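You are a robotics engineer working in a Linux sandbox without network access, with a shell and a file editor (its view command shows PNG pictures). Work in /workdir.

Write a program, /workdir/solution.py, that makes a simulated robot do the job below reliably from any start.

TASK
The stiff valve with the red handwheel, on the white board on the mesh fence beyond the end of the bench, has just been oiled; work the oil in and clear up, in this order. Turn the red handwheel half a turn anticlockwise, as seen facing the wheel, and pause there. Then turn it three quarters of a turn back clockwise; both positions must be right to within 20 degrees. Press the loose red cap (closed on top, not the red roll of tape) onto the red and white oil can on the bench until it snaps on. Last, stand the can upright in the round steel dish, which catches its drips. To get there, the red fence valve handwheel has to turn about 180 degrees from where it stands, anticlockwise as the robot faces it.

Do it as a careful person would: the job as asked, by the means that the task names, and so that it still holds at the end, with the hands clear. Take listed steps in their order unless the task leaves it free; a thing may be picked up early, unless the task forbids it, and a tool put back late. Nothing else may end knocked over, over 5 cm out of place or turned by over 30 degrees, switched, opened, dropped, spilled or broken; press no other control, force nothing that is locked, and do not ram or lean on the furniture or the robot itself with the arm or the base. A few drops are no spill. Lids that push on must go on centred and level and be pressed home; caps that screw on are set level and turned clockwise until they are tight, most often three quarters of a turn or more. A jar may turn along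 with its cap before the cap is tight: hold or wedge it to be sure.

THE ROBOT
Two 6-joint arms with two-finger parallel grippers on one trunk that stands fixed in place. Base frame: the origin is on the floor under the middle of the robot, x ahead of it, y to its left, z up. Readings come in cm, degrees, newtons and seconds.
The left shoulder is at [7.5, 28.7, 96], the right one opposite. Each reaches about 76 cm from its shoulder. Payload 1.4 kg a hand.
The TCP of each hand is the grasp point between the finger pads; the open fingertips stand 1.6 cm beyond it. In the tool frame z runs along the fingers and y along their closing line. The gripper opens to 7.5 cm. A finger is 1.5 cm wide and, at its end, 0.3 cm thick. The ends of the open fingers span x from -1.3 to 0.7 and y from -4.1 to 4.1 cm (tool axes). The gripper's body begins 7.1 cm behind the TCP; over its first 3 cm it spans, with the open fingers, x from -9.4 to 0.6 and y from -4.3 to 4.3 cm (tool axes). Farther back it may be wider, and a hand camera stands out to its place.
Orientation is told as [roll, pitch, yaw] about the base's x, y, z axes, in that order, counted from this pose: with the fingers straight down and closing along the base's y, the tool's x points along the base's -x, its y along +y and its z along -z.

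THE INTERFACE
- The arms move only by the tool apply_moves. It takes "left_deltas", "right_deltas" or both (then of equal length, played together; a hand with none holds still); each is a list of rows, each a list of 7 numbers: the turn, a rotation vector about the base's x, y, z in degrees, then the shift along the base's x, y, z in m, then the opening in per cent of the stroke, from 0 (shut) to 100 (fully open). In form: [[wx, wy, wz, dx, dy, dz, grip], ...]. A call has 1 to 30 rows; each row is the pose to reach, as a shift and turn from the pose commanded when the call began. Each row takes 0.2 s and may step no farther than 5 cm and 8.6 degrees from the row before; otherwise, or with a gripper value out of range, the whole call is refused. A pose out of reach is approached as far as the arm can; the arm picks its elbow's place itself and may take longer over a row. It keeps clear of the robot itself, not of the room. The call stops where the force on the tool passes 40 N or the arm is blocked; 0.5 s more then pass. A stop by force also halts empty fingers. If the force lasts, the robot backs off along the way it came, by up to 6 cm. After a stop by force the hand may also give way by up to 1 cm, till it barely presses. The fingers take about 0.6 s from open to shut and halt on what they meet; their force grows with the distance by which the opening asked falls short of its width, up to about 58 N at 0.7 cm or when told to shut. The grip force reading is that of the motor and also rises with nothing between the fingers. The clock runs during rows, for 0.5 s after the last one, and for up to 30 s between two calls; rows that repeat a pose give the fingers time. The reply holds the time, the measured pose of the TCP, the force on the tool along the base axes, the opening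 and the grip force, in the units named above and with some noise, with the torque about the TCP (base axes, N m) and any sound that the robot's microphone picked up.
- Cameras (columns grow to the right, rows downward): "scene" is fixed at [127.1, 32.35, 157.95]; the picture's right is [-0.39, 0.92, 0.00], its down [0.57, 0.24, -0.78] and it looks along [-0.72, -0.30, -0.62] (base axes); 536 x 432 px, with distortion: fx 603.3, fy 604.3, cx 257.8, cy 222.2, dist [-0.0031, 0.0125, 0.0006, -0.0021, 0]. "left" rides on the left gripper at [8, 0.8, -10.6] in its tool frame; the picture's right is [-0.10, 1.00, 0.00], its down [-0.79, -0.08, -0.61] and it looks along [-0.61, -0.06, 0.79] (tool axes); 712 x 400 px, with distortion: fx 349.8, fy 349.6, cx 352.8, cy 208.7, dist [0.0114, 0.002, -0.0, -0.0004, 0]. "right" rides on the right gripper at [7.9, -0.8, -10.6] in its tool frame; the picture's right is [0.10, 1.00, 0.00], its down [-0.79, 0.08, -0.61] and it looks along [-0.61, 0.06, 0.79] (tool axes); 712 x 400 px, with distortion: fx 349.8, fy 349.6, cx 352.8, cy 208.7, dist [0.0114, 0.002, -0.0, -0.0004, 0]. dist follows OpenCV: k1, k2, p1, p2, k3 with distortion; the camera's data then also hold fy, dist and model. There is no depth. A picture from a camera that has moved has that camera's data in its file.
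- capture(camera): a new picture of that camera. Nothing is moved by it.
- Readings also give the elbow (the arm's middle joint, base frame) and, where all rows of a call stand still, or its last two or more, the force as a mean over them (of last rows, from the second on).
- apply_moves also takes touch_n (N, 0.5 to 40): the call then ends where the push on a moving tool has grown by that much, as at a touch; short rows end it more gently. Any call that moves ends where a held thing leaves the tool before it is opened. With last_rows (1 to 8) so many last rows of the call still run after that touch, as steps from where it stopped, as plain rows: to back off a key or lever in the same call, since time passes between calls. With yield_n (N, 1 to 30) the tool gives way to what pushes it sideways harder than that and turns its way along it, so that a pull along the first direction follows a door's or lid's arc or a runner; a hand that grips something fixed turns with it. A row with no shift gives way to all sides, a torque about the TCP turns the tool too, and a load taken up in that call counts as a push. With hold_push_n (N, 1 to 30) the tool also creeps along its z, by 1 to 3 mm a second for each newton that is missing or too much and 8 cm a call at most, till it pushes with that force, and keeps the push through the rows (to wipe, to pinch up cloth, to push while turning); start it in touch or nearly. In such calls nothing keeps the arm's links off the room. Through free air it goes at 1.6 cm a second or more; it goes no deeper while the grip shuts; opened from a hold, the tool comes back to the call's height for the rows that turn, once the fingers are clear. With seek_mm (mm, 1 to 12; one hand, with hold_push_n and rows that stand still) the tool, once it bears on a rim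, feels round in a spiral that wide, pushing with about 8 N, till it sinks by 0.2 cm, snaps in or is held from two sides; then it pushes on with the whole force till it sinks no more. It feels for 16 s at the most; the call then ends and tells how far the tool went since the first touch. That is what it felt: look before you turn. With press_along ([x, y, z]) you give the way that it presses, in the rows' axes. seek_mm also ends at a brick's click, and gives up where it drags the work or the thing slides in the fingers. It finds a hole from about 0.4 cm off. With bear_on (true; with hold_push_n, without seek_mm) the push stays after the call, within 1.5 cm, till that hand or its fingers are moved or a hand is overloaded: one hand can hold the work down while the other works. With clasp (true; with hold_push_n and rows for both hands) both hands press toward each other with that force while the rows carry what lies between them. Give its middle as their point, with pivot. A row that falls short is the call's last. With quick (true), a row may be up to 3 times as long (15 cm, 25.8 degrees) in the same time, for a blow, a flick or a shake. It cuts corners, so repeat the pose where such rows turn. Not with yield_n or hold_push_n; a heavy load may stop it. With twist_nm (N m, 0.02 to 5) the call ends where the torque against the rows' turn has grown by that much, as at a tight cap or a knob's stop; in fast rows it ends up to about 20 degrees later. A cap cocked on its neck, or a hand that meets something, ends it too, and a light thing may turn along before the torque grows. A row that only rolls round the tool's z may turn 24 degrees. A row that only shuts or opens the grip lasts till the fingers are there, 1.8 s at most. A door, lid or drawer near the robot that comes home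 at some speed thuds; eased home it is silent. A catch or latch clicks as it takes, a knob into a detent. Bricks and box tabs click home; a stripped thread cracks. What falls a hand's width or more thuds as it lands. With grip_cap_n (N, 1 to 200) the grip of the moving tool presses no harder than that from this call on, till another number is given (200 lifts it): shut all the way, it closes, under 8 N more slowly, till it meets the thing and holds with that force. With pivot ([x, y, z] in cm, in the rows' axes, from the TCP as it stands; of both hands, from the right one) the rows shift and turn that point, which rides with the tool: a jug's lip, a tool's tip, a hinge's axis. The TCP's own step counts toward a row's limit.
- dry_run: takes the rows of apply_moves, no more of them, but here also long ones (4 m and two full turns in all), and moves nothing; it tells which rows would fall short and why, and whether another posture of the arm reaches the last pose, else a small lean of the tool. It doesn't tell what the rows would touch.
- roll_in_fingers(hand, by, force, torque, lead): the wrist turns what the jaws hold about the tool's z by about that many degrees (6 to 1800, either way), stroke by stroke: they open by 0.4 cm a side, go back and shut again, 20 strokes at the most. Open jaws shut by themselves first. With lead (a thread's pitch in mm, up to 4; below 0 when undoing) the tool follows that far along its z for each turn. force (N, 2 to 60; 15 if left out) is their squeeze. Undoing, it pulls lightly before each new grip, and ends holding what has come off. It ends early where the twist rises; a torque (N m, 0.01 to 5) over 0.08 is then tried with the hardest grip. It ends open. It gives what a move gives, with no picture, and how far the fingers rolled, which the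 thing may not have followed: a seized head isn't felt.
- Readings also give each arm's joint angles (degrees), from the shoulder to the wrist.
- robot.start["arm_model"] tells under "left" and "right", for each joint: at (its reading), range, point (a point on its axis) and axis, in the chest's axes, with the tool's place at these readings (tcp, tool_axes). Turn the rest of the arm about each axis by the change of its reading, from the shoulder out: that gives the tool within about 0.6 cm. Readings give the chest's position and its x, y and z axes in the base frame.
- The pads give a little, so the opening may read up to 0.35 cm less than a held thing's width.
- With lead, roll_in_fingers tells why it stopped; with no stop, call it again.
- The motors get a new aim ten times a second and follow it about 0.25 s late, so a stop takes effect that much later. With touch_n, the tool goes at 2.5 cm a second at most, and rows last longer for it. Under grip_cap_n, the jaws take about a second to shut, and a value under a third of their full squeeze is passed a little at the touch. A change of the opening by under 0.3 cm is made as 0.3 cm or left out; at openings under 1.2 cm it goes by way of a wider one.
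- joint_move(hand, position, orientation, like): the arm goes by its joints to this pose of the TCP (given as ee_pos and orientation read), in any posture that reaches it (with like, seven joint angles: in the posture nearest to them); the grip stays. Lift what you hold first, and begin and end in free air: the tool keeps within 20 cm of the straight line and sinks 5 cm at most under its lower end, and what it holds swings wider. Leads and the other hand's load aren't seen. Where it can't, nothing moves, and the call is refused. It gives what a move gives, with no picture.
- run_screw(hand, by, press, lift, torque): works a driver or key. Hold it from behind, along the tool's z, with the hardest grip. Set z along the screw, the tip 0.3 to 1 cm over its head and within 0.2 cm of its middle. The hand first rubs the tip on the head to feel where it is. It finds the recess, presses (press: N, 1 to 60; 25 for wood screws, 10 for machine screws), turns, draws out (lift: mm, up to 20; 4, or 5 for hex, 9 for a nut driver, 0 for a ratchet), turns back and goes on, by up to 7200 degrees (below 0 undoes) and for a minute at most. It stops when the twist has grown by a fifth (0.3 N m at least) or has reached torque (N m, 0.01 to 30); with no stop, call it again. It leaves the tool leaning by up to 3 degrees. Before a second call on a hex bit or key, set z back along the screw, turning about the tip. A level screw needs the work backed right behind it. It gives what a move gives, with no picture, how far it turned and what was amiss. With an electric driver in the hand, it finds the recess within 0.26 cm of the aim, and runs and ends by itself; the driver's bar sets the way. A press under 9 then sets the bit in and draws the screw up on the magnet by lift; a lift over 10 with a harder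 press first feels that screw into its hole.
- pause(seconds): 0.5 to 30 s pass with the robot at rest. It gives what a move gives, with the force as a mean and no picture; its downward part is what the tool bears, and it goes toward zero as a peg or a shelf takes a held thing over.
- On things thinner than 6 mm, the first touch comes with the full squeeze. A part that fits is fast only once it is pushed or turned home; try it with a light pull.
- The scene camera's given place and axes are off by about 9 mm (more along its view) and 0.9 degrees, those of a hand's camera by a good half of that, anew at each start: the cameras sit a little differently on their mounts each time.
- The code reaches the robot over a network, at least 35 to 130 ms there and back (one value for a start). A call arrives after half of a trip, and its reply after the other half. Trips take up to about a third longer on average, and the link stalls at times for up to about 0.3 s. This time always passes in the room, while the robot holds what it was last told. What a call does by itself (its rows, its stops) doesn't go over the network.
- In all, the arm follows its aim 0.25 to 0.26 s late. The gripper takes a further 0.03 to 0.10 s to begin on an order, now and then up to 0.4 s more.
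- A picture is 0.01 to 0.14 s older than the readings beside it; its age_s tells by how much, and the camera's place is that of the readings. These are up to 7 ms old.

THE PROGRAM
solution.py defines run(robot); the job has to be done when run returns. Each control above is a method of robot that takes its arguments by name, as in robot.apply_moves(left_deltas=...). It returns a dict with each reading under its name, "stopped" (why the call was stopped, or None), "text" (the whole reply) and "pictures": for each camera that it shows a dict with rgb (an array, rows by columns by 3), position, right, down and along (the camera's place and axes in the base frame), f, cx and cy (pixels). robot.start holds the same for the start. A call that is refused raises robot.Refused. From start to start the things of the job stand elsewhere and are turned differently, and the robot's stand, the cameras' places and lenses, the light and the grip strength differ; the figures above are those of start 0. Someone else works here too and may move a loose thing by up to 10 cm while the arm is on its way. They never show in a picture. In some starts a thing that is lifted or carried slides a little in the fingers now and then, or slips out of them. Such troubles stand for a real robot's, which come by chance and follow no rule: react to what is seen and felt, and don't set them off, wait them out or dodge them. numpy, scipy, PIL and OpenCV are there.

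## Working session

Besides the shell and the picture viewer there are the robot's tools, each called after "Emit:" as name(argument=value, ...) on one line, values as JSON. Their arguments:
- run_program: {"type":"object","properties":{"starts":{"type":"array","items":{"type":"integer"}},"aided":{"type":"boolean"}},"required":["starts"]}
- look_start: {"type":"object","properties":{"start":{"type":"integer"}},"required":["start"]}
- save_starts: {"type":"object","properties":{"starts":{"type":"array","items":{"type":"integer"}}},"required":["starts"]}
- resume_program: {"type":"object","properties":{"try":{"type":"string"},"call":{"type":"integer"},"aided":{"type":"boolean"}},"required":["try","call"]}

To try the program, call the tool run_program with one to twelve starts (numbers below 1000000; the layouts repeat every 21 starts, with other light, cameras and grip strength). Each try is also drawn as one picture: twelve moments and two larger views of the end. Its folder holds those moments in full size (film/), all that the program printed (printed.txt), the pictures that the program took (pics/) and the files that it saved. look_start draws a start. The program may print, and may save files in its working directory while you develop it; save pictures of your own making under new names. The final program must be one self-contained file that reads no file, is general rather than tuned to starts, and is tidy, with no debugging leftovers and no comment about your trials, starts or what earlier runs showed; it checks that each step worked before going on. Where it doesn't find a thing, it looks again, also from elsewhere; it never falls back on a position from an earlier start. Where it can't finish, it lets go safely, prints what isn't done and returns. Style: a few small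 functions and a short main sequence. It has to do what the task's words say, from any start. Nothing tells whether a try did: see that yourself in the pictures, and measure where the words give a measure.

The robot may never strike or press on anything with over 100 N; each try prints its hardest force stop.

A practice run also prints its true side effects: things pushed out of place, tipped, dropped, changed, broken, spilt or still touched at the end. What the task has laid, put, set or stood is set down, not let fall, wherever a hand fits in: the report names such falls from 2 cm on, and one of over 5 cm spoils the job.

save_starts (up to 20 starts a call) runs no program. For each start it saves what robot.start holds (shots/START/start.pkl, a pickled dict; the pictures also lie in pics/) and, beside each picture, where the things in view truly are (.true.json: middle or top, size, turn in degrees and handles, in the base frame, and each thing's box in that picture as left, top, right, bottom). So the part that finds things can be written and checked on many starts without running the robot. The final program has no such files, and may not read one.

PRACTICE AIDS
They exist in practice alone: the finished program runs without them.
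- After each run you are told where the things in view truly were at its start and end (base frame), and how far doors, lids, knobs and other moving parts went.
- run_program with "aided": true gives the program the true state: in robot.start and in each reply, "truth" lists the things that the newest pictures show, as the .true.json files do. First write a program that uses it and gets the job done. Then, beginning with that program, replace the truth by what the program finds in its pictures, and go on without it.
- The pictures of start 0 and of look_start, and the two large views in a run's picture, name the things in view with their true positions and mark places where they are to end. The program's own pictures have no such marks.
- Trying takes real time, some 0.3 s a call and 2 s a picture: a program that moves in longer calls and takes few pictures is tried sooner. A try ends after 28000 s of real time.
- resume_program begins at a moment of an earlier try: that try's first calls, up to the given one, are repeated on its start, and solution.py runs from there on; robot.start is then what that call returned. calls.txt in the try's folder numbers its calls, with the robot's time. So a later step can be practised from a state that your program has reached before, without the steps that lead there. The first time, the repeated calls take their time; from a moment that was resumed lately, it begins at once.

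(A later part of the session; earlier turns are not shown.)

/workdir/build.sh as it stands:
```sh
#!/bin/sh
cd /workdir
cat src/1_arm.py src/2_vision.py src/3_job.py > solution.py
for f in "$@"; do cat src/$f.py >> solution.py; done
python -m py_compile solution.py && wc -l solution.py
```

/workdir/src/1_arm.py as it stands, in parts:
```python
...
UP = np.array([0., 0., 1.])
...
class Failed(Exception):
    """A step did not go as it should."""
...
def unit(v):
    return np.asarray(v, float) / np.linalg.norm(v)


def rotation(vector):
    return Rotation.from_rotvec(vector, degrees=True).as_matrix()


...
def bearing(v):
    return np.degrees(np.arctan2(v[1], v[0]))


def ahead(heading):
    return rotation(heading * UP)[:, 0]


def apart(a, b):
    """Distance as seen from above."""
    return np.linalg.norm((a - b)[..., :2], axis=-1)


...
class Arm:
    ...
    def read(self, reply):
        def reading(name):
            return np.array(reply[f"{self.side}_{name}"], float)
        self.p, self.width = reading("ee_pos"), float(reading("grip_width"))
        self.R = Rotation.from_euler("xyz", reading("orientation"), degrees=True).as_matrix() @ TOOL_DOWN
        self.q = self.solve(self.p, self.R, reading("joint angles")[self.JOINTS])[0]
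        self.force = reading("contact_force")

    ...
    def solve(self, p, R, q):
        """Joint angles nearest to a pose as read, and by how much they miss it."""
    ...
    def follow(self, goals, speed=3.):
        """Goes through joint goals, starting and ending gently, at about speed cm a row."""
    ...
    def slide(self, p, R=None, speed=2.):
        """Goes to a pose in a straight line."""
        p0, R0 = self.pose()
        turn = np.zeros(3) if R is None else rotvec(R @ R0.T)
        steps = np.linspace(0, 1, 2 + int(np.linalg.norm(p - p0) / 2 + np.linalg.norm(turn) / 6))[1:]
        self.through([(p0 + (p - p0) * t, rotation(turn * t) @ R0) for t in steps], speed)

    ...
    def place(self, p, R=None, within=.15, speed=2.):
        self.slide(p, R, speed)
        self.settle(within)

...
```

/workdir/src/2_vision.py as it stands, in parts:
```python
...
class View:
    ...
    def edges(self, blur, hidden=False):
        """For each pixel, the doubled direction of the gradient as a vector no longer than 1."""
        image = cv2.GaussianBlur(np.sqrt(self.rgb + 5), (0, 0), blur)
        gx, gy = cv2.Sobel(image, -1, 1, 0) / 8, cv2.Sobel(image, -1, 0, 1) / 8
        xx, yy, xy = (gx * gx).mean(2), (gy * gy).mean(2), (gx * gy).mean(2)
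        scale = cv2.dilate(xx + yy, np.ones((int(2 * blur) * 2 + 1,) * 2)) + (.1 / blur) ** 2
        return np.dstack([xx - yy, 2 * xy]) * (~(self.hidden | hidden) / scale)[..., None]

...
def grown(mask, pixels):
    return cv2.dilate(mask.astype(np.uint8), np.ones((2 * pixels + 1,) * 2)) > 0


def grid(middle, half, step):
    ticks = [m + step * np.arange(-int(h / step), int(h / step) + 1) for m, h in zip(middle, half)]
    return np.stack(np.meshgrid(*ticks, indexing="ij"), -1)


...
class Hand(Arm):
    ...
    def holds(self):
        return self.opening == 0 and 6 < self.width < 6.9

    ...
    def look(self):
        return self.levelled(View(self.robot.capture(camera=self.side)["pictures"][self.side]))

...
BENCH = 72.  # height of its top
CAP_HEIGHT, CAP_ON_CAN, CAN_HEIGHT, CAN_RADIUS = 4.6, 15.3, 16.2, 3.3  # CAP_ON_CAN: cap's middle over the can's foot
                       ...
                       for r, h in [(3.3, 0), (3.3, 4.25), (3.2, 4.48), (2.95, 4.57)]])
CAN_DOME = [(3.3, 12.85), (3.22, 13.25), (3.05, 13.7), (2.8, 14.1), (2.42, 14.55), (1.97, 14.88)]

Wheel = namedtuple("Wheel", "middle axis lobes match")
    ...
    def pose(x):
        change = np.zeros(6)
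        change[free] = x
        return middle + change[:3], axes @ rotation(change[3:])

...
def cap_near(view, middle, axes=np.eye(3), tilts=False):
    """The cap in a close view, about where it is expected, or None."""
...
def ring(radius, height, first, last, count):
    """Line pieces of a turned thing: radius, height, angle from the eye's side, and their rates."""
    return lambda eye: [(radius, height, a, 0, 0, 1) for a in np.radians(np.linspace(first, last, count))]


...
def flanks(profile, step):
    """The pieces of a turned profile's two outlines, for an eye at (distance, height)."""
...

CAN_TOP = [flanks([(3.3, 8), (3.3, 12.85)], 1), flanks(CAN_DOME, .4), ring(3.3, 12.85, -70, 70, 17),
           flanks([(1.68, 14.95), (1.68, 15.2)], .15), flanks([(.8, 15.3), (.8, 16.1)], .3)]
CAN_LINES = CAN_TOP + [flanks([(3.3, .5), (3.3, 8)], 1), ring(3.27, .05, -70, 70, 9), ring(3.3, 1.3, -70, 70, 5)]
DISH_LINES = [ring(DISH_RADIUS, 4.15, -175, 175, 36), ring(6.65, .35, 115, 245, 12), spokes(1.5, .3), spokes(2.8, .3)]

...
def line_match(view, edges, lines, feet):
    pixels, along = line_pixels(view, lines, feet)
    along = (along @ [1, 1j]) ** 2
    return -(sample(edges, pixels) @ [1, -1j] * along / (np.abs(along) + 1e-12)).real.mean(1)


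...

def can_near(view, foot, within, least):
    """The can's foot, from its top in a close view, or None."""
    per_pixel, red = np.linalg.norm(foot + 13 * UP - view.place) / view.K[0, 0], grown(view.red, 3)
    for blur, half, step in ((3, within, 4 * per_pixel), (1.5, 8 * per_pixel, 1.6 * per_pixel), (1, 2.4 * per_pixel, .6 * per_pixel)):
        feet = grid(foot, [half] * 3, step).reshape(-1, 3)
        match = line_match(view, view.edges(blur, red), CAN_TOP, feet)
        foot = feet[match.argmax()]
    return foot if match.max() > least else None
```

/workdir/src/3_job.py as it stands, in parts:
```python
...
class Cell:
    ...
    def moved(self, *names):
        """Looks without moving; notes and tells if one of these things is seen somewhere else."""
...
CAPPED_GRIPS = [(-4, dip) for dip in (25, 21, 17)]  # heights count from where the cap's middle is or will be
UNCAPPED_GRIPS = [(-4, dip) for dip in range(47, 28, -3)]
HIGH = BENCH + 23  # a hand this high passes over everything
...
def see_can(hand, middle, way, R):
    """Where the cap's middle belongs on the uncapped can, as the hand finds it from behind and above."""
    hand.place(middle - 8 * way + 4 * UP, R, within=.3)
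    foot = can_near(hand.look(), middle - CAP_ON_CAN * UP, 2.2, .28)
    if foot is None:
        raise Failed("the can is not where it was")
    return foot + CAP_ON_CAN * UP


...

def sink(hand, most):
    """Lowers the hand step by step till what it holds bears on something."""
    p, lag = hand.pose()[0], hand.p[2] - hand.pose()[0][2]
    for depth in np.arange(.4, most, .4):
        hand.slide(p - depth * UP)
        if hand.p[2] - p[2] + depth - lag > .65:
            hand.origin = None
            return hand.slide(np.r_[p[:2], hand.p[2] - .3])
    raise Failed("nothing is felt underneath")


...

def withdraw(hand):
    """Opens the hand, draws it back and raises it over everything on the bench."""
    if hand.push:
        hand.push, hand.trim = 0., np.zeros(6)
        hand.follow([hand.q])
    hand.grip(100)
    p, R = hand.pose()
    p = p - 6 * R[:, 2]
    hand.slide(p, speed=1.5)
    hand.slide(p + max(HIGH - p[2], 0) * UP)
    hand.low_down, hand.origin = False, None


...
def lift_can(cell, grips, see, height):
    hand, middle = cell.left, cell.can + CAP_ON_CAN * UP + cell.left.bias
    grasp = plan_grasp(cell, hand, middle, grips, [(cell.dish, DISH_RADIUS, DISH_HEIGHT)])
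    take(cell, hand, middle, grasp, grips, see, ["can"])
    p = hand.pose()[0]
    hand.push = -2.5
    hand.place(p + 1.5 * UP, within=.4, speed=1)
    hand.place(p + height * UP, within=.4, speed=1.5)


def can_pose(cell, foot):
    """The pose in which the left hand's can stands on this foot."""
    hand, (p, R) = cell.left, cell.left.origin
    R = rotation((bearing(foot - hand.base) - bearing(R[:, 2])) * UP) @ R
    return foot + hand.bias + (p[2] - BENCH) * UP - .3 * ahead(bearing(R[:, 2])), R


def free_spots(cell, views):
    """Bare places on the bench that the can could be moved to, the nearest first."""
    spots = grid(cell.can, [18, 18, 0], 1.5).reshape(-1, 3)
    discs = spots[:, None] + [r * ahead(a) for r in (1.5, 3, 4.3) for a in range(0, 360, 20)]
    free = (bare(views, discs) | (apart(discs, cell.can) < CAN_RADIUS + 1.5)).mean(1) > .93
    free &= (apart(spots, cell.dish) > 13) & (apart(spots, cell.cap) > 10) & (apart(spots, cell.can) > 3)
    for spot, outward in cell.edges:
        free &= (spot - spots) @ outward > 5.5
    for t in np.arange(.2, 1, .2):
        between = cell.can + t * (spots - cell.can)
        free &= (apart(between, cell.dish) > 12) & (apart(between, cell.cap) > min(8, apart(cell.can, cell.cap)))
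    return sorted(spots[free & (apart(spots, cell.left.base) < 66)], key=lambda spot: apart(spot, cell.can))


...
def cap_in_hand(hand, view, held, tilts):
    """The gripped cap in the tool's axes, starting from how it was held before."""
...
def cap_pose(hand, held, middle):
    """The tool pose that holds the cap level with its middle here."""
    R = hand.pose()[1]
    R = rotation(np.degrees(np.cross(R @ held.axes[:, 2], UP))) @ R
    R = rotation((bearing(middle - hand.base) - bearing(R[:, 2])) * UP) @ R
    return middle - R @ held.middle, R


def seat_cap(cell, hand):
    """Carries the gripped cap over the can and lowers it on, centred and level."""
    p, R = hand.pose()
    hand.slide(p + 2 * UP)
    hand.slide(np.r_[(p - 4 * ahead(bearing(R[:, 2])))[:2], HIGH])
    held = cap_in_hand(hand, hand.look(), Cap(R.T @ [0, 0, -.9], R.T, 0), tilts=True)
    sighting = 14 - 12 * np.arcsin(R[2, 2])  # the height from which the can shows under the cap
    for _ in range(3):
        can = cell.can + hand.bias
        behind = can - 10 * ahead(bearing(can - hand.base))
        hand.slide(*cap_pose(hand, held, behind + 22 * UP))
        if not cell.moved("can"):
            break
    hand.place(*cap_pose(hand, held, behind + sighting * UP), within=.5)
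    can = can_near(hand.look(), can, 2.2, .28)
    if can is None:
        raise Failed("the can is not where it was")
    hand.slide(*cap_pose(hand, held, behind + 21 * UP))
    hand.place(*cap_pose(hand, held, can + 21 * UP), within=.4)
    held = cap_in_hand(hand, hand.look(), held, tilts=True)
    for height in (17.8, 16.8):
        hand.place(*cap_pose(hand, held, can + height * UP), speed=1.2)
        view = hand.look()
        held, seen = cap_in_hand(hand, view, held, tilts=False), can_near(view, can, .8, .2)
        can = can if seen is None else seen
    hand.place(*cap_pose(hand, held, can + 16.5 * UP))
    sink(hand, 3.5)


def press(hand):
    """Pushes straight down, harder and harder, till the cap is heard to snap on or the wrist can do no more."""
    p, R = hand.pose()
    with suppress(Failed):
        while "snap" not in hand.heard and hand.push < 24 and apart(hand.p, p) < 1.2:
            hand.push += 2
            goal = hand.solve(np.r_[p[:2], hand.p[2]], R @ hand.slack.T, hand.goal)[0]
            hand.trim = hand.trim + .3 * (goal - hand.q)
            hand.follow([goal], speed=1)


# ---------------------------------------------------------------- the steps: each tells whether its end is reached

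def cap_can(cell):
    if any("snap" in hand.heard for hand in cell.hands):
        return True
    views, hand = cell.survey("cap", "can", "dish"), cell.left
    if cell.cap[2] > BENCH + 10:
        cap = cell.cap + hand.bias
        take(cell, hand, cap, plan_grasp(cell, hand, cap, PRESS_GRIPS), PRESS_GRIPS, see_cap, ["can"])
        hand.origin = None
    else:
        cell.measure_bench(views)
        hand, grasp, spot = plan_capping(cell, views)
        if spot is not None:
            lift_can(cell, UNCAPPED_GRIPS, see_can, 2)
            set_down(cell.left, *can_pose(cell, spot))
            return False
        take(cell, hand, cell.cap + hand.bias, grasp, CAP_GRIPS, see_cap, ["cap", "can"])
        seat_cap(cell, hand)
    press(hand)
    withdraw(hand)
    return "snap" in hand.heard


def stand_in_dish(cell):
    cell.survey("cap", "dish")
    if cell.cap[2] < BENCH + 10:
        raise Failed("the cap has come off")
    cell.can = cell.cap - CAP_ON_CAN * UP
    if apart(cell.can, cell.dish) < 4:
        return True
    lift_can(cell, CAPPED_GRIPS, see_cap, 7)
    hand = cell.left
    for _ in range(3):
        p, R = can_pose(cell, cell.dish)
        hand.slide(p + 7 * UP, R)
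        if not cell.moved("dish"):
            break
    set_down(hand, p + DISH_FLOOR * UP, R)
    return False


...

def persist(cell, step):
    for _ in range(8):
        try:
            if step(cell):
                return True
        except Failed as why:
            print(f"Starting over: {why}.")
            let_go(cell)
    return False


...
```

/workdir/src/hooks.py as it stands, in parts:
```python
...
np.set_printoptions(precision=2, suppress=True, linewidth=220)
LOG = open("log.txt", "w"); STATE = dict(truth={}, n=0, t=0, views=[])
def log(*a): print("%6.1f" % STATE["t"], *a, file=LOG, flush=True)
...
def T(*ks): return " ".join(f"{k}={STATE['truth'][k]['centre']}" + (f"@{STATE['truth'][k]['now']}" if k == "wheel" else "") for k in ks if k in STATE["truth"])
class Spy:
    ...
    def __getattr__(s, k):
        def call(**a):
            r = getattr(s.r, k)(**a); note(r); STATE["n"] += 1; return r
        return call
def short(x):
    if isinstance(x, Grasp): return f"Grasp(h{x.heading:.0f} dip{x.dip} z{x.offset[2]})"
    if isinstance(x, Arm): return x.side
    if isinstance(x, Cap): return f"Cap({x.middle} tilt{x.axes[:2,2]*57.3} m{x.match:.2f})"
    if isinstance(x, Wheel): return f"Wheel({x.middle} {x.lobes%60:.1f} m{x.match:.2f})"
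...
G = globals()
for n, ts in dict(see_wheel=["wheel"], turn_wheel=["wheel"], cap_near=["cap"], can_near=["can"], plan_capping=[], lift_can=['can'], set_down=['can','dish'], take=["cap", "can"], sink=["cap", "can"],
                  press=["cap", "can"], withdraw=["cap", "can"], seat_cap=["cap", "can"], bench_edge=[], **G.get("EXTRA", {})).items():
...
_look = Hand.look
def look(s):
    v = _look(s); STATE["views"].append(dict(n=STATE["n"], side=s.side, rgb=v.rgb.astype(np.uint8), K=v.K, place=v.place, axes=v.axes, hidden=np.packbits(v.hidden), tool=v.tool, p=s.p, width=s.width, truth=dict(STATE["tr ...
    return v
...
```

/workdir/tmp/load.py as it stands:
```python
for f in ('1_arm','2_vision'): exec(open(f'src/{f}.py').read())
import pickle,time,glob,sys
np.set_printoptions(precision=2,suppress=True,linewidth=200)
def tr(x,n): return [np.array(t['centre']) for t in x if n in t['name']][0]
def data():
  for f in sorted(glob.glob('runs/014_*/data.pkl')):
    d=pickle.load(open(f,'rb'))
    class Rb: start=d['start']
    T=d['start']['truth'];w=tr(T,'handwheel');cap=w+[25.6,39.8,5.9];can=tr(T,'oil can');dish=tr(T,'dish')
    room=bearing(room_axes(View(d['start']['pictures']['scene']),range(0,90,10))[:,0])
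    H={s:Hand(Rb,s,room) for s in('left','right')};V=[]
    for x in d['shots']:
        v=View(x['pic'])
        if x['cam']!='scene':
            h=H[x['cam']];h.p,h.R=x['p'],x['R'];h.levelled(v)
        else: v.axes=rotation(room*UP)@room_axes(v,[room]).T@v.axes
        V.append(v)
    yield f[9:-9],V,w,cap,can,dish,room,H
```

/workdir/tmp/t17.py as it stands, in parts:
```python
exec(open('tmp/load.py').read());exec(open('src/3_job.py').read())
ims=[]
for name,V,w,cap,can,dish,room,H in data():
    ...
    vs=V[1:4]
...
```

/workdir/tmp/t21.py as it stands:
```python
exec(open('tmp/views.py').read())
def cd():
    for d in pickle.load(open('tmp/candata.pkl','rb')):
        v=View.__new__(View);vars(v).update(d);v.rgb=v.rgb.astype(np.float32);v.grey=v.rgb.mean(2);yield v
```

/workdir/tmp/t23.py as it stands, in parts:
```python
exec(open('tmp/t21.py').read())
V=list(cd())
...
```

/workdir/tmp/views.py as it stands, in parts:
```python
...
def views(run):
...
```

View /workdir/tmp/m.png

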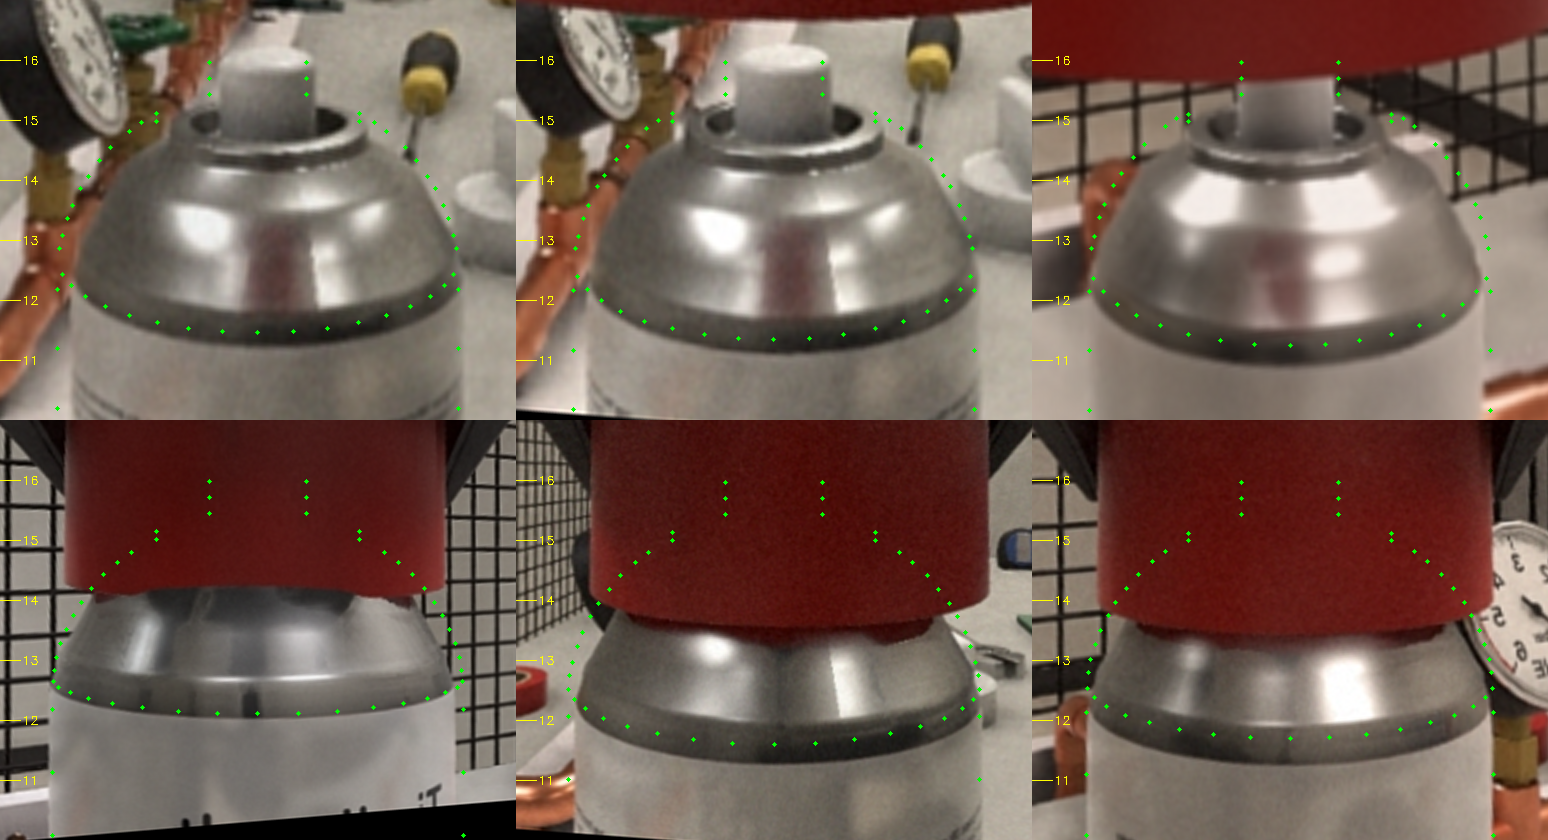

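```bash
cd /workdir; cat > tmp/t24.py <<'E'
exec(open('tmp/t21.py').read())
V=list(cd());E=[v.edges(1.1,grown(v.red,3)) for v in V]
P=dict(R=3.25,h1=12.5,r2=3.12,h2=13.05,r3=2.62,h3=13.95,r4=1.8,h4=14.7,rc=1.6,hc=14.8,rn=.8,ht=15.1,rt=1.35,hn=16.15)
def model(p):
    g=type('P',(),p)
    return [flanks([(g.R,9),(g.R,g.h1)],.45),ring(g.R,g.h1,-70,70,17),ring(g.r2,g.h2,-60,60,9),flanks([(g.R,g.h1),(g.r2,g.h2),(g.r3,g.h3),(g.r4,g.h4)],.3),
            ring(g.rc,g.hc,-70,70,7),ring(g.rt,g.ht,-80,80,5),flanks([(g.rn,15.2),(g.rn,16.05)],.3),ring(.7,g.hn,130,230,3)]
def score(p): M=model(p);return np.mean([line_match(v,e,M,f[None])[0] for v,e,f in zip(V,E,F)])
F=[v.foot.copy() for v in V]
for it in range(4):
    M=model(P)
    for i,(v,e) in enumerate(zip(V,E)):
        w=ahead(bearing(v.foot-v.place));B=np.array([unit(v.foot+13*UP-v.place)*3,np.cross(UP,w),np.cross(unit(v.foot+13*UP-v.place),np.cross(UP,w))])
        for half,step in((.24,.04),(.04,.015)):
            G=F[i]+grid([0,0,0],[half]*3,step).reshape(-1,3)@B;F[i]=G[line_match(v,e,M,G).argmax()]
    off=np.array([[(f-v.foot)@ahead(bearing(v.foot-v.place)),(f-v.foot)@ahead(bearing(v.foot-v.place)+90),(f-v.foot)[2]] for f,v in zip(F,V)])
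    far=np.array([v.far>18 for v in V]);print(it,'%.3f'%score(P),'far',off[far].mean(0),off[far].std(0),'near',off[~far].mean(0),off[~far].std(0))
    for k in P:
        xs=P[k]+np.arange(-.15,.151,.03);P[k]=round(float(xs[np.argmax([score({**P,k:x}) for x in xs])]),2)
    print(P)
M=model(P);print([round(np.mean([line_match(v,e,[m],f[None])[0] for v,e,f in zip(V,E,F) if v.far>18]),2) for m in M])
E
time python tmp/t24.py
```

```text
0 0.315 far [ 0.38  0.04 -0.2 ] [0.1  0.12 0.08] near [ 0.1   0.   -0.02] [0.13 0.06 0.1 ]
{'R': 3.25, 'h1': 12.5, 'r2': 3.18, 'h2': 12.99, 'r3': 2.59, 'h3': 13.95, 'r4': 1.83, 'h4': 14.7, 'rc': 1.54, 'hc': 14.8, 'rn': 0.8, 'ht': 14.95, 'rt': 1.32, 'hn': 16.06}
1 0.351 far [ 0.41  0.05 -0.2 ] [0.09 0.13 0.09] near [ 0.1   0.   -0.01] [0.13 0.05 0.09]
{'R': 3.25, 'h1': 12.5, 'r2': 3.15, 'h2': 12.99, 'r3': 2.59, 'h3': 13.98, 'r4': 1.83, 'h4': 14.67, 'rc': 1.54, 'hc': 14.8, 'rn': 0.83, 'ht': 14.92, 'rt': 1.32, 'hn': 16.06}
2 0.358 far [ 0.37  0.05 -0.18] [0.1  0.13 0.09] near [0.08 0.   0.  ] [0.12 0.05 0.09]
{'R': 3.25, 'h1': 12.5, 'r2': 3.15, 'h2': 12.99, 'r3': 2.59, 'h3': 13.95, 'r4': 1.86, 'h4': 14.64, 'rc': 1.54, 'hc': 14.8, 'rn': 0.83, 'ht': 14.92, 'rt': 1.32, 'hn': 16.06}
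3 0.358 far [ 0.35  0.05 -0.17] [0.11 0.12 0.09] near [0.08 0.   0.01] [0.12 0.05 0.09]
{'R': 3.25, 'h1': 12.5, 'r2': 3.15, 'h2': 12.99, 'r3': 2.59, 'h3': 13.95, 'r4': 2.01, 'h4': 14.52, 'rc': 1.54, 'hc': 14.8, 'rn': 0.83, 'ht': 14.92, 'rt': 1.32, 'hn': 16.06}
[np.float64(0.4), np.float64(0.8), np.float64(0.48), np.float64(0.44), np.float64(0.28), np.float64(0.46), np.float64(0.11), np.float64(0.22)]
real	0m53.632s
user	0m53.050s
sys	0m0.828s
```

```bash
cd /workdir; python - <<'E'
s=open('src/2_vision.py').read()
s=s.replace("CAN_DOME = [(3.3, 12.85), (3.22, 13.25), (3.05, 13.7), (2.8, 14.1), (2.42, 14.55), (1.97, 14.88)]\n","")
a=s.index("CAN_TOP = [");b=s.index("DISH_LINES")
s=s[:a]+'''CAN_TOP = [flanks([(3.22, 9), (3.22, 12.5)], .45), flanks([(3.22, 12.5), (3.12, 13), (2.56, 13.95), (1.95, 14.57)], .3),
           ring(3.22, 12.5, -70, 70, 17), ring(3.12, 13, -60, 60, 9), ring(1.53, 14.8, -70, 70, 7), ring(1.31, 14.92, -80, 80, 5)]
CAN_LINES = CAN_TOP + [flanks([(3.25, .5), (3.25, 9)], .7), ring(3.25, .05, -70, 70, 13), ring(3.25, 1.3, -70, 70, 7)]
'''+s[b:]
open('src/2_vision.py','w').write(s)
E
cat > tmp/t25.py <<'E'
exec(open('tmp/t21.py').read())
rng=np.random.default_rng(0);R=[]
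for v in cd():
    far=v.far>18;w=ahead(bearing(v.foot-v.place))
    def go(f,within):
        r=can_near(v,f,within,-1);return r,line_match(v,v.edges(1,grown(v.red,3)),CAN_TOP,r[None])[0]
    r,m=go(v.foot+rng.uniform(-1,1,3)*(1.8 if far else .6),2.2 if far else .8)
    r2,m2=go(v.foot+ahead(rng.uniform(0,360))*rng.uniform(5,8),2.2) if far else (r,0)
    R.append([far,(r-v.foot)@w,(r-v.foot)@np.cross(UP,w),(r-v.foot)[2],m,m2,np.linalg.norm(r2-v.foot)])
R=np.array(R);print(R[R[:,0]>0][:,1:]);N=R[R[:,0]==0];print(N.mean(0),N.std(0),np.abs(N).max(0),N[:,4].min())
E
time python tmp/t25.py; python tmp/t17.py
```

```text
[[ 0.34  0.15 -0.05  0.56  0.13  9.44]
 [-0.06 -0.11  0.07  0.39  0.08  7.53]
 [ 0.21  0.16 -0.15  0.54  0.1   5.47]
 [ 0.24  0.15 -0.02  0.51  0.09  5.81]
 [ 0.11 -0.11 -0.08  0.38  0.13  5.53]
 [-0.01 -0.01  0.04  0.44  0.14  4.99]
 [ 0.28  0.25 -0.26  0.53  0.09  7.95]
 [ 0.28  0.16 -0.18  0.55  0.2   8.06]
 [ 0.18  0.19 -0.12  0.41  0.28  2.96]
 [ 0.2   0.01 -0.13  0.56  0.13  3.74]
 [ 0.21 -0.    0.05  0.44  0.28  2.4 ]
 [ 0.36 -0.09 -0.2   0.58  0.13  6.42]
 [ 0.21  0.21 -0.15  0.61  0.16  8.02]
 [ 0.16 -0.08 -0.07  0.5   0.11  6.41]
 [ 0.29 -0.11 -0.16  0.46  0.1   3.66]
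 [ 0.02 -0.03 -0.11  0.45  0.1   5.82]]
[ 0.   -0.    0.    0.05  0.33  0.    0.17] [0.   0.22 0.06 0.07 0.07 0.   0.17] [0.   0.97 0.15 0.29 0.45 0.   0.98] 0.15339166638334606
start0 [0.16 0.25] [0.08 0.42] [-0.07  0.41] 62 ('right', 'sw0', 35, 0.4, None) 1.2s
start1 [-0.24  0.24] [0.46 0.93] [0.14 0.81] 109 ('left', 'sw0', 47, 0.4, None) 0.1s
start11 [-0.35  0.02] [-0.24 -0.37] [-0.32 -0.57] 69 ('left', 'sw30', 35, 0.4, array([-3.,  6.])) 0.8s
start2 [-0.05 -0.38] [ 0.35 -0.54] [0.84 0.09] 21 ('left', 'sw40', 35, 0.4, None) 0.2s
start3 [-0.26  0.32] [-0.2   0.53] [-0.04  0.35] 69 ('left', 'sw30', 32, 0.4, None) 0.6s
start4 [0.42 1.25] [0.17 0.74] [0.06 0.21] 72 ('left', 'sw11', 35, 0.9, array([-1.5, 10.5])) 2.4s
start5 [0.02 0.5 ] [-0.01  0.45] [-0.24  0.03] 85 ('left', 'sw0', 44, 0.4, None) 0.2s
start6 [0.76 0.27] [0.58 0.23] [0.49 0.23] 15 ('left', 'sw20', 47, 0.4, array([3., 6.])) 0.2s
start7 [-0.58  0.33] [0.15 0.58] [ 0.02 -0.06] 47 ('left', 'sw20', 41, 0.4, None) 0.3s
start8 [-0.66  0.13] [-0.35  0.26] [-0.19  0.02] 6 ('left', 'sw10', 47, 0.4, None) 0.1s
start9 [ 0.87 -0.29] [ 0.76 -0.2 ] [ 0.43 -0.39] 90 ('left', 'sw10', 41, 0.4, None) 0.3s
real	0m6.418s
user	0m5.818s
sys	0m0.786s
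```

```bash
cd /workdir; python - <<'E'
s=open('src/3_job.py').read()
a=s.index("def sink(");b=s.index("def withdraw(")
s=s[:a]+'''def bear_down(hand, force, done=lambda: False):
    """Lowers the hand step by step till what it holds bears on something with this force."""
    p, R = hand.pose()
    while hand.push < force and not done():
        height = hand.p[2]
        goal = hand.solve(np.r_[p[:2], height], R @ hand.slack.T, hand.goal)[0]
        hand.trim = hand.trim + .3 * (goal - hand.q)
        hand.follow([goal], speed=1)
        hand.push += np.interp(height - hand.p[2], [.1, .5, 1], [max(.7, hand.push / 5), 0, -.5])
        if hand.p[2] < p[2] - 12 or apart(hand.p, p) > 1.5:
            raise Failed("nothing firm is felt underneath")


def set_down(hand):
    bear_down(hand, 2.5)
    withdraw(hand)


'''+s[b:]
s=s.replace('''    hand.place(p + height * UP, within=.4, speed=1.5)
''','''    hand.place(p + height * UP, within=.4, speed=1.5)
    if not hand.holds():
        raise Failed("the can has slipped out")
''')
s=s.replace("foot = can_near(hand.look(), middle - CAP_ON_CAN * UP, 2.2, .28)","foot = can_near(hand.look(), middle - CAP_ON_CAN * UP, 2.2)")
a=s.index("    can = can_near(hand.look(), can, 2.2, .28)");b=s.index("# ---------------------------------------------------------------- the steps")
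s=s[:a]+'''    can = can_near(hand.look(), can, 2.2)
    if can is None:
        raise Failed("the can is not where it was")
    hand.slide(*cap_pose(hand, held, behind + 21 * UP))
    hand.place(*cap_pose(hand, held, can + 21 * UP), within=.4)
    held = cap_in_hand(hand, hand.look(), held, tilts=True)
    hand.place(*cap_pose(hand, held, can + 17.8 * UP), speed=1.2)
    view = hand.look()
    held, seen = cap_in_hand(hand, view, held, tilts=False), can_near(view, can, .5)
    can = can if seen is None else seen
    hand.place(*cap_pose(hand, held, can + 17 * UP))
    bear_down(hand, 4)
    if abs(hand.p[2] - cap_pose(hand, held, can + CAP_ON_CAN * UP)[0][2]) > 1.2:
        raise Failed("the cap doesn't sit on the can")


def press(hand):
    """Pushes harder and harder, till the cap is heard to snap on or the wrist can do no more."""
    hand.origin = None
    with suppress(Failed):
        bear_down(hand, 25, done=lambda: "snap" in hand.heard)
    withdraw(hand)
    return "snap" in hand.heard


'''+s[b:]
s=s.replace('''        hand.origin = None
    else:
        cell.measure''','''    else:
        cell.measure''')
s=s.replace('''    press(hand)
    withdraw(hand)
    return "snap" in hand.heard
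''','''    return press(hand)
''')
s=s.replace('''            lift_can(cell, UNCAPPED_GRIPS, see_can, 2)
            set_down(cell.left, *can_pose(cell, spot))
''','''            lift_can(cell, UNCAPPED_GRIPS, see_can, 2.5)
            carry_can(cell, spot + 2.5 * UP)
            set_down(cell.left)
''')
a=s.index("def can_pose(");b=s.index("def free_spots(")
s=s[:a]+'''def carry_can(cell, foot):
    """Moves the left hand's can, upright, till its foot is here."""
    hand, (p, R) = cell.left, cell.left.origin
    heading = bearing(foot - hand.base)
    hand.place(foot + hand.bias + (p[2] - BENCH) * UP - .3 * ahead(heading),
               rotation((heading - bearing(R[:, 2])) * UP) @ R, within=.4)
    if not hand.holds():
        raise Failed("the can has slipped out")


'''+s[b:]
a=s.index("    lift_can(cell, CAPPED_GRIPS");b=s.index("def persist(")
s=s[:a]+'''    lift_can(cell, CAPPED_GRIPS, see_cap, 8)
    hand = cell.left
    cap = cap_near(hand.look(), hand.p + 4 * UP)
    if cap is None or cap.middle[2] < hand.p[2] + 2.5:
        raise Failed("the can has slid in the fingers")
    for _ in range(3):
        carry_can(cell, cell.dish + 8 * UP)
        if not cell.moved("dish"):
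            break
    set_down(hand)
    return False


def put_back(hand):
    """Stands what the hand carries where it was taken from."""
    p, R = hand.origin
    way = ahead(bearing(R[:, 2]))
    if apart(hand.p, p) > 2:
        hand.push, hand.trim = min(hand.push, 0), np.zeros(6)
        hand.slide(np.r_[hand.pose()[0][:2], HIGH - 2])
        hand.slide(np.r_[(p - 4 * way)[:2], HIGH - 2], R)
        hand.place(p - way + 7 * UP, within=.4)
    set_down(hand)


def let_go(cell):
    """Frees both hands and takes them away from the things on the bench."""
    for hand in cell.hands:
        try:
            if hand.holds() and hand.origin:
                put_back(hand)
            elif hand.low_down:
                withdraw(hand)
        except Failed as why:
            print(f"The {hand.side} hand is not clear: {why}.")


'''+s[b:]
open('src/3_job.py','w').write(s)
s=open('src/2_vision.py').read()
s=s.replace('''def can_near(view, foot, within, least):''','''def can_near(view, foot, within):''').replace("return foot if match.max() > least else None","return foot if match.max() > .3 else None")
open('src/2_vision.py','w').write(s)
s=open('src/hooks.py').read()
s=s.replace('''STATE["n"] += 1; return r''','''STATE["n"] += 1
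            if k == "apply_moves":
                sd = "left" if "left_deltas" in a else "right"; h = STATE.get(sd)
                print(STATE["n"], STATE["t"], sd[0], len(a[sd + "_deltas"]), r[sd + "_ee_pos"], "w", r[sd + "_grip_width"], "g", r[sd + "_grip_force"], "F", np.round(r[sd + "_contact_force"]), "push %.1f" % (h.push if h else 0), T("cap", "can"), *[l for l in r["text"].split("\\n") if l.startswith(("heard", "stopped"))], file=MOV, flush=True)
            return r''').replace('LOG = open("log.txt", "w");','LOG = open("log.txt", "w"); MOV = open("moves.txt", "w");').replace('sink=["cap", "can"]','bear_down=["cap", "can"], carry_can=["can", "dish"]')
s=s.replace("    v = _look(s);","    STATE[s.side] = s\n    v = _look(s);")
open('src/hooks.py','w').write(s)
E
./build.sh novalve hooks
```

```text
1100 solution.py
```

Emit:
run_program(starts=[29,23,35,36,37,38,39,40,41], aided=true)

```text
start 29: the program ran to its end; ended at 303 s after 302 calls; force stops 0; side effects: none; picture: runs/019_start29/film.png
truly, at the start (base frame, cm): red fence valve handwheel middle [44.5, -27.8, 68.4], turned to 360.0 degrees (shut 0.0, open 1440.0); penetrating oil can middle [63.3, 24.8, 80.1], turned -87.0 degrees; steel parts dish middle [57.1, 37.6, 74.1], turned -45.0 degrees; red tie tab middle [56.1, -29.5, 76.9], turned to -0.0 degrees (shut 0.0, open 25.0)
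truly, at the end (base frame, cm): red fence valve handwheel middle [44.5, -27.8, 68.4], turned to 360.0 degrees (shut 0.0, open 1440.0); penetrating oil can middle [55.8, 36.4, 81.5], turned -76.0 degrees; steel parts dish middle [57.1, 37.6, 74.1], turned -45.0 degrees; lid middle [55.8, 36.4, 88.7], turned 141.0 degrees; red tie tab middle [56.1, -29.5, 76.9], turned to -0.0 degrees (shut 0.0, open 25.0)
truly, parts that move: red fence valve handwheel turns from 0 (shut) to 1440 (open) degrees: 360 at the start, 360 to 360 on the way, 360 at the end; red tie tab turns from 0 (shut) to 25 (open) degrees: -0 at the start, -0 to -0 on the way, -0 at the end; yellow cable tie tail turns from 0 (shut) to 30 (open) degrees: -0 at the start, -0 to -0 on the way, -0 at the end; green bench valve handwheel turns from 0 (shut) to 1440 (open) degrees: 0 at the start, 0 to 0 on the way, 0 at the end; fittings drawer slides from 0 (shut) to 340 (open) mm: 0 at the start, 0 to 0 on the way, 0 at the end
Starting over: the can has slid in the fingers.
Starting over: the can has slid in the fingers.
Starting over: stopped in row 1 (left hand): the held thing left the tool; the commanded pose is now the measured one.
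Starting over: the can has slid in the fingers.
All done.

start 23: the program ran to its end; ended at 493 s after 488 calls; force stops 0; side effects: none; picture: runs/019_start23/film.png
truly, at the start (base frame, cm): red fence valve handwheel middle [40.9, -38.4, 68.4], turned to 360.0 degrees (shut 0.0, open 1440.0); penetrating oil can middle [57.2, 11.1, 80.1], turned -42.0 degrees; steel parts dish middle [52.8, 28.3, 74.1], turned -56.0 degrees; red tie tab middle [52.5, -40.2, 76.9], turned to -0.0 degrees (shut 0.0, open 25.0)
truly, at the end (base frame, cm): red fence valve handwheel middle [40.9, -38.4, 68.4], turned to 360.0 degrees (shut 0.0, open 1440.0); penetrating oil can middle [51.8, 14.3, 80.1], turned -46.0 degrees; steel parts dish middle [52.8, 28.3, 74.1], turned -56.0 degrees; lid middle [51.8, 14.3, 87.3], turned 117.0 degrees; brass test port cap middle [79.3, 8.3, 78.9], turned 135.0 degrees; white valve adapter middle [70.1, 39.0, 74.8], turned -150.0 degrees; copper elbow middle [56.6, 49.5, 73.2], turned 135.0 degrees
truly, parts that move: red fence valve handwheel turns from 0 (shut) to 1440 (open) degrees: 360 at the start, 360 to 360 on the way, 360 at the end; red tie tab turns from 0 (shut) to 25 (open) degrees: -0 at the start, -0 to -0 on the way, -0 at the end; yellow cable tie tail turns from 0 (shut) to 30 (open) degrees: -0 at the start, -0 to -0 on the way, -0 at the end; green bench valve handwheel turns from 0 (shut) to 1440 (open) degrees: 0 at the start, 0 to 0 on the way, 0 at the end
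Starting over: the can has slid in the fingers.
Starting over: the can has slid in the fingers.
Starting over: the can has slid in the fingers.
Starting over: the can has slid in the fingers.
Starting over: the can has slid in the fingers.
Starting over: the can has slid in the fingers.
Starting over: the can has slid in the fingers.
Starting over: the can has slid in the fingers.
Not done: standing the can in the dish

start 35: the program ran to its end; ended at 505 s after 513 calls; force stops 0; side effects: none; picture: runs/019_start35/film.png
truly, at the start (base frame, cm): red fence valve handwheel middle [40.9, -31.3, 68.4], turned to 360.0 degrees (shut 0.0, open 1440.0); penetrating oil can middle [61.2, 15.2, 80.1], turned 135.0 degrees; steel parts dish middle [50.3, 29.9, 74.1], turned -27.0 degrees; red tie tab middle [52.5, -33.1, 76.9], turned to -0.0 degrees (shut 0.0, open 25.0)
truly, at the end (base frame, cm): red fence valve handwheel middle [40.9, -31.3, 68.4], turned to 360.0 degrees (shut 0.0, open 1440.0); penetrating oil can middle [64.4, 29.1, 80.1], turned 149.0 degrees; steel parts dish middle [50.3, 29.9, 74.1], turned -27.0 degrees; lid middle [64.4, 29.1, 87.3], turned 152.0 degrees; brass test port cap middle [79.3, 15.4, 78.9], turned 135.0 degrees; white valve adapter middle [75.3, 44.9, 74.8], turned -150.0 degrees; green bench valve handwheel middle [87.3, 38.5, 80.6], turned to 0.0 degrees (shut 0.0, open 1440.0); copper elbow middle [56.6, 56.6, 73.2], turned 135.0 degrees; insulating tape middle [94.8, 28.3, 72.9], turned 135.0 degrees; copper elbow middle [65.1, 65.1, 73.2], turned 135.0 degrees
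truly, parts that move: red fence valve handwheel turns from 0 (shut) to 1440 (open) degrees: 360 at the start, 360 to 360 on the way, 360 at the end; red tie tab turns from 0 (shut) to 25 (open) degrees: -0 at the start, -0 to -0 on the way, -0 at the end; yellow cable tie tail turns from 0 (shut) to 30 (open) degrees: -0 at the start, -0 to -0 on the way, -0 at the end; green bench valve handwheel turns from 0 (shut) to 1440 (open) degrees: 0 at the start, 0 to 0 on the way, 0 at the end; fittings drawer slides from 0 (shut) to 340 (open) mm: 0 at the start, 0 to 0 on the way, 0 at the end
Starting over: the can has slid in the fingers.
Starting over: the can has slid in the fingers.
Starting over: the can has slid in the fingers.
Starting over: the can has slid in the fingers.
Starting over: the can has slid in the fingers.
Starting over: the can has slid in the fingers.
Starting over: the can has slid in the fingers.
Starting over: the can has slid in the fingers.
Not done: standing the can in the dish

start 36: the program ran to its end; ended at 534 s after 544 calls; force stops 0; side effects: none; picture: runs/019_start36/film.png
truly, at the start (base frame, cm): red fence valve handwheel middle [44.5, -34.8, 68.4], turned to 360.0 degrees (shut 0.0, open 1440.0); penetrating oil can middle [57.6, 21.8, 80.1], turned -131.0 degrees; steel parts dish middle [62.7, 36.3, 74.1], turned -140.0 degrees
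truly, at the end (base frame, cm): red fence valve handwheel middle [44.5, -34.8, 68.4], turned to 360.0 degrees (shut 0.0, open 1440.0); penetrating oil can middle [56.7, 23.0, 80.1], turned -158.0 degrees; steel parts dish middle [62.7, 36.3, 74.1], turned -140.0 degrees; lid middle [56.7, 23.0, 87.4], turned 109.0 degrees; brass test port cap middle [82.9, 11.9, 78.9], turned 135.0 degrees; copper elbow middle [60.1, 53.0, 73.2], turned 135.0 degrees; white valve adapter middle [79.3, 40.9, 74.8], turned -150.0 degrees; green bench valve handwheel middle [90.9, 35.0, 80.6], turned to 0.0 degrees (shut 0.0, open 1440.0)
truly, parts that move: red fence valve handwheel turns from 0 (shut) to 1440 (open) degrees: 360 at the start, 360 to 360 on the way, 360 at the end; red tie tab turns from 0 (shut) to 25 (open) degrees: -0 at the start, -0 to -0 on the way, -0 at the end; green bench valve handwheel turns from 0 (shut) to 1440 (open) degrees: 0 at the start, 0 to 0 on the way, 0 at the end; fittings drawer slides from 0 (shut) to 340 (open) mm: 0 at the start, 0 to 0 on the way, 0 at the end
Starting over: the can is not where it was.
Starting over: the can is not where it was.
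Starting over: the can has slid in the fingers.
Starting over: the can has slid in the fingers.
Starting over: stopped in row 5 (left hand): the held thing left the tool; the commanded pose is now the measured one.
Starting over: the can has slid in the fingers.
Starting over: the can has slid in the fingers.
Starting over: the can has slid in the fingers.
Starting over: the can has slid in the fingers.
Starting over: the can has slid in the fingers.
Not done: standing the can in the dish

start 37: the program ran to its end; ended at 464 s after 498 calls; force stops 0; side effects: none; picture: runs/019_start37/film.png
truly, at the start (base frame, cm): red fence valve handwheel middle [44.5, -34.8, 68.4], turned to 360.0 degrees (shut 0.0, open 1440.0); penetrating oil can middle [56.6, 13.6, 80.1], turned -127.0 degrees; steel parts dish middle [53.3, 34.4, 74.1], turned 135.0 degrees; red tie tab middle [56.1, -36.6, 76.9], turned to -0.0 degrees (shut 0.0, open 25.0)
truly, at the end (base frame, cm): red fence valve handwheel middle [44.5, -34.8, 68.4], turned to 360.0 degrees (shut 0.0, open 1440.0); penetrating oil can middle [56.5, 21.9, 80.1], turned -122.0 degrees; steel parts dish middle [53.3, 34.4, 74.1], turned 135.0 degrees; lid middle [56.5, 21.9, 87.3], turned 134.0 degrees; white valve adapter middle [72.1, 41.0, 74.8], turned -150.0 degrees; brass test port cap middle [82.9, 11.9, 78.9], turned 135.0 degrees; copper elbow middle [60.1, 53.0, 73.2], turned 135.0 degrees; green bench valve handwheel middle [90.9, 35.0, 80.6], turned to 0.0 degrees (shut 0.0, open 1440.0)
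truly, parts that move: red fence valve handwheel turns from 0 (shut) to 1440 (open) degrees: 360 at the start, 360 to 360 on the way, 360 at the end; red tie tab turns from 0 (shut) to 25 (open) degrees: -0 at the start, -0 to -0 on the way, -0 at the end; yellow cable tie tail turns from 0 (shut) to 30 (open) degrees: -0 at the start, -0 to -0 on the way, -0 at the end; green bench valve handwheel turns from 0 (shut) to 1440 (open) degrees: 0 at the start, 0 to 0 on the way, 0 at the end; fittings drawer slides from 0 (shut) to 340 (open) mm: 0 at the start, 0 to 0 on the way, 0 at the end
Starting over: the can has slid in the fingers.
Starting over: the can has slid in the fingers.
Starting over: the can has slid in the fingers.
Starting over: the can has slid in the fingers.
Starting over: the can has slid in the fingers.
Starting over: the can has slid in the fingers.
Starting over: the can has slid in the fingers.
Starting over: the can has slid in the fingers.
Not done: standing the can in the dish

start 38: the program ran to its end; ended at 525 s after 438 calls; force stops 1, the hardest at 40 N; side effects: none; picture: runs/019_start38/film.png
truly, at the start (base frame, cm): red fence valve handwheel middle [48.0, -38.4, 68.4], turned to 360.0 degrees (shut 0.0, open 1440.0); penetrating oil can middle [65.3, 12.0, 80.1], turned -120.0 degrees; steel parts dish middle [51.7, 26.8, 74.1], turned 63.0 degrees; red tie tab middle [59.6, -40.2, 76.9], turned to -0.0 degrees (shut 0.0, open 25.0)
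truly, at the end (base frame, cm): red fence valve handwheel middle [48.0, -38.4, 68.4], turned to 360.0 degrees (shut 0.0, open 1440.0); penetrating oil can middle [65.3, 12.0, 80.1], turned -120.0 degrees; steel parts dish middle [51.7, 26.8, 74.1], turned 63.0 degrees; lid middle [73.3, 2.0, 74.3], turned 129.0 degrees; brass test port cap middle [86.4, 8.3, 78.9], turned 135.0 degrees; white valve adapter middle [75.0, 36.8, 74.8], turned -150.0 degrees; green bench valve handwheel middle [94.4, 31.5, 80.6], turned to 0.0 degrees (shut 0.0, open 1440.0); red tie tab middle [59.6, -40.2, 76.9], turned to -0.0 degrees (shut 0.0, open 25.0); insulating tape middle [101.8, 21.2, 72.9], turned 135.0 degrees
truly, parts that move: red fence valve handwheel turns from 0 (shut) to 1440 (open) degrees: 360 at the start, 360 to 360 on the way, 360 at the end; red tie tab turns from 0 (shut) to 25 (open) degrees: -0 at the start, -0 to -0 on the way, -0 at the end; green bench valve handwheel turns from 0 (shut) to 1440 (open) degrees: 0 at the start, 0 to 0 on the way, 0 at the end
Starting over: the can is not where it was.
Starting over: the can is not where it was.
Starting over: the right arm can't reach [67. 14. 97.].
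Starting over: the can is not where it was.
Starting over: stopped in row 1 (right hand): the force on the tool passed its limit at 40 N (the readings are from after the stop); the commanded pose is now the measured one.
Starting over: the can is not where it was.
Starting over: the can is not where it was.
Starting over: the can is not where it was.
Not done: capping the can, standing the can in the dish

start 39: the program ran to its end; ended at 505 s after 499 calls; force stops 0; side effects: none; picture: runs/019_start39/film.png
truly, at the start (base frame, cm): red fence valve handwheel middle [48.0, -38.4, 68.4], turned to 360.0 degrees (shut 0.0, open 1440.0); penetrating oil can middle [62.4, 16.1, 80.1], turned 161.0 degrees; steel parts dish middle [54.0, 31.7, 74.1], turned -2.0 degrees
truly, at the end (base frame, cm): red fence valve handwheel middle [48.0, -38.4, 68.4], turned to 360.0 degrees (shut 0.0, open 1440.0); penetrating oil can middle [62.9, 14.5, 80.1], turned 160.0 degrees; steel parts dish middle [54.0, 31.7, 74.1], turned -2.0 degrees; lid middle [62.9, 14.5, 87.3], turned 147.0 degrees; brass test port cap middle [86.4, 8.3, 78.9], turned 135.0 degrees; white valve adapter middle [76.9, 43.3, 74.8], turned -150.0 degrees; copper elbow middle [63.6, 49.5, 73.2], turned 135.0 degrees; green bench valve handwheel middle [94.4, 31.5, 80.6], turned to 0.0 degrees (shut 0.0, open 1440.0)
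truly, parts that move: red fence valve handwheel turns from 0 (shut) to 1440 (open) degrees: 360 at the start, 360 to 360 on the way, 360 at the end; red tie tab turns from 0 (shut) to 25 (open) degrees: -0 at the start, -0 to -0 on the way, -0 at the end; green bench valve handwheel turns from 0 (shut) to 1440 (open) degrees: 0 at the start, 0 to 0 on the way, 0 at the end; fittings drawer slides from 0 (shut) to 340 (open) mm: 0 at the start, 0 to 0 on the way, 0 at the end
Starting over: the can has slid in the fingers.
Starting over: the can has slid in the fingers.
Starting over: the can has slid in the fingers.
Starting over: the can has slid in the fingers.
Starting over: the can has slid in the fingers.
Starting over: the can has slid in the fingers.
Starting over: the can has slid in the fingers.
Starting over: the can has slid in the fingers.
Not done: standing the can in the dish

start 40: the program ran to its end; ended at 231 s after 230 calls; force stops 0; side effects: none; picture: runs/019_start40/film.png
truly, at the start (base frame, cm): red fence valve handwheel middle [40.9, -31.3, 68.4], turned to 360.0 degrees (shut 0.0, open 1440.0); penetrating oil can middle [60.0, 20.1, 80.1], turned 127.0 degrees; steel parts dish middle [43.6, 31.6, 74.1], turned 178.0 degrees; red tie tab middle [52.5, -33.1, 76.9], turned to -0.0 degrees (shut 0.0, open 25.0); lid middle [66.5, 8.5, 74.3], turned 135.0 degrees
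truly, at the end (base frame, cm): red fence valve handwheel middle [40.9, -31.3, 68.4], turned to 360.0 degrees (shut 0.0, open 1440.0); penetrating oil can middle [44.2, 31.7, 81.5], turned 139.0 degrees; steel parts dish middle [43.6, 31.6, 74.1], turned 178.0 degrees; lid middle [44.2, 31.7, 88.7], turned 135.0 degrees; red tie tab middle [52.5, -33.1, 76.9], turned to -0.0 degrees (shut 0.0, open 25.0)
truly, parts that move: red fence valve handwheel turns from 0 (shut) to 1440 (open) degrees: 360 at the start, 360 to 360 on the way, 360 at the end; red tie tab turns from 0 (shut) to 25 (open) degrees: -0 at the start, -0 to -0 on the way, -0 at the end; yellow cable tie tail turns from 0 (shut) to 30 (open) degrees: -0 at the start, -0 to -0 on the way, -0 at the end; green bench valve handwheel turns from 0 (shut) to 1440 (open) degrees: 0 at the start, 0 to 0 on the way, 0 at the end; fittings drawer slides from 0 (shut) to 340 (open) mm: 0 at the start, 0 to 0 on the way, 0 at the end
Starting over: the can has slid in the fingers.
Starting over: the can has slid in the fingers.
Starting over: the right arm can't reach [ 50. -14. 103.].
Starting over: the right arm can't reach [ 50. -14. 103.].
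All done.

start 41: the program ran to its end; ended at 198 s after 204 calls; force stops 0; side effects: none; picture: runs/019_start41/film.png
truly, at the start (base frame, cm): red fence valve handwheel middle [44.5, -34.8, 68.4], turned to 360.0 degrees (shut 0.0, open 1440.0); penetrating oil can middle [64.4, 12.0, 80.1], turned 135.0 degrees; steel parts dish middle [57.7, 33.4, 74.1], turned 125.0 degrees
truly, at the end (base frame, cm): red fence valve handwheel middle [44.5, -34.8, 68.4], turned to 360.0 degrees (shut 0.0, open 1440.0); penetrating oil can middle [58.0, 32.9, 81.5], turned 145.0 degrees; steel parts dish middle [57.7, 33.4, 74.1], turned 125.0 degrees; lid middle [58.0, 32.9, 88.7], turned 149.0 degrees; red tie tab middle [56.1, -36.6, 76.9], turned to -0.0 degrees (shut 0.0, open 25.0)
truly, parts that move: red fence valve handwheel turns from 0 (shut) to 1440 (open) degrees: 360 at the start, 360 to 360 on the way, 360 at the end; red tie tab turns from 0 (shut) to 25 (open) degrees: -0 at the start, -0 to -0 on the way, -0 at the end; yellow cable tie tail turns from 0 (shut) to 30 (open) degrees: -0 at the start, -0 to -0 on the way, -0 at the end; green bench valve handwheel turns from 0 (shut) to 1440 (open) degrees: 0 at the start, 0 to 0 on the way, 0 at the end; fittings drawer slides from 0 (shut) to 340 (open) mm: 0 at the start, 0 to 0 on the way, 0 at the end
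Starting over: the can has slid in the fingers.
All done.
```

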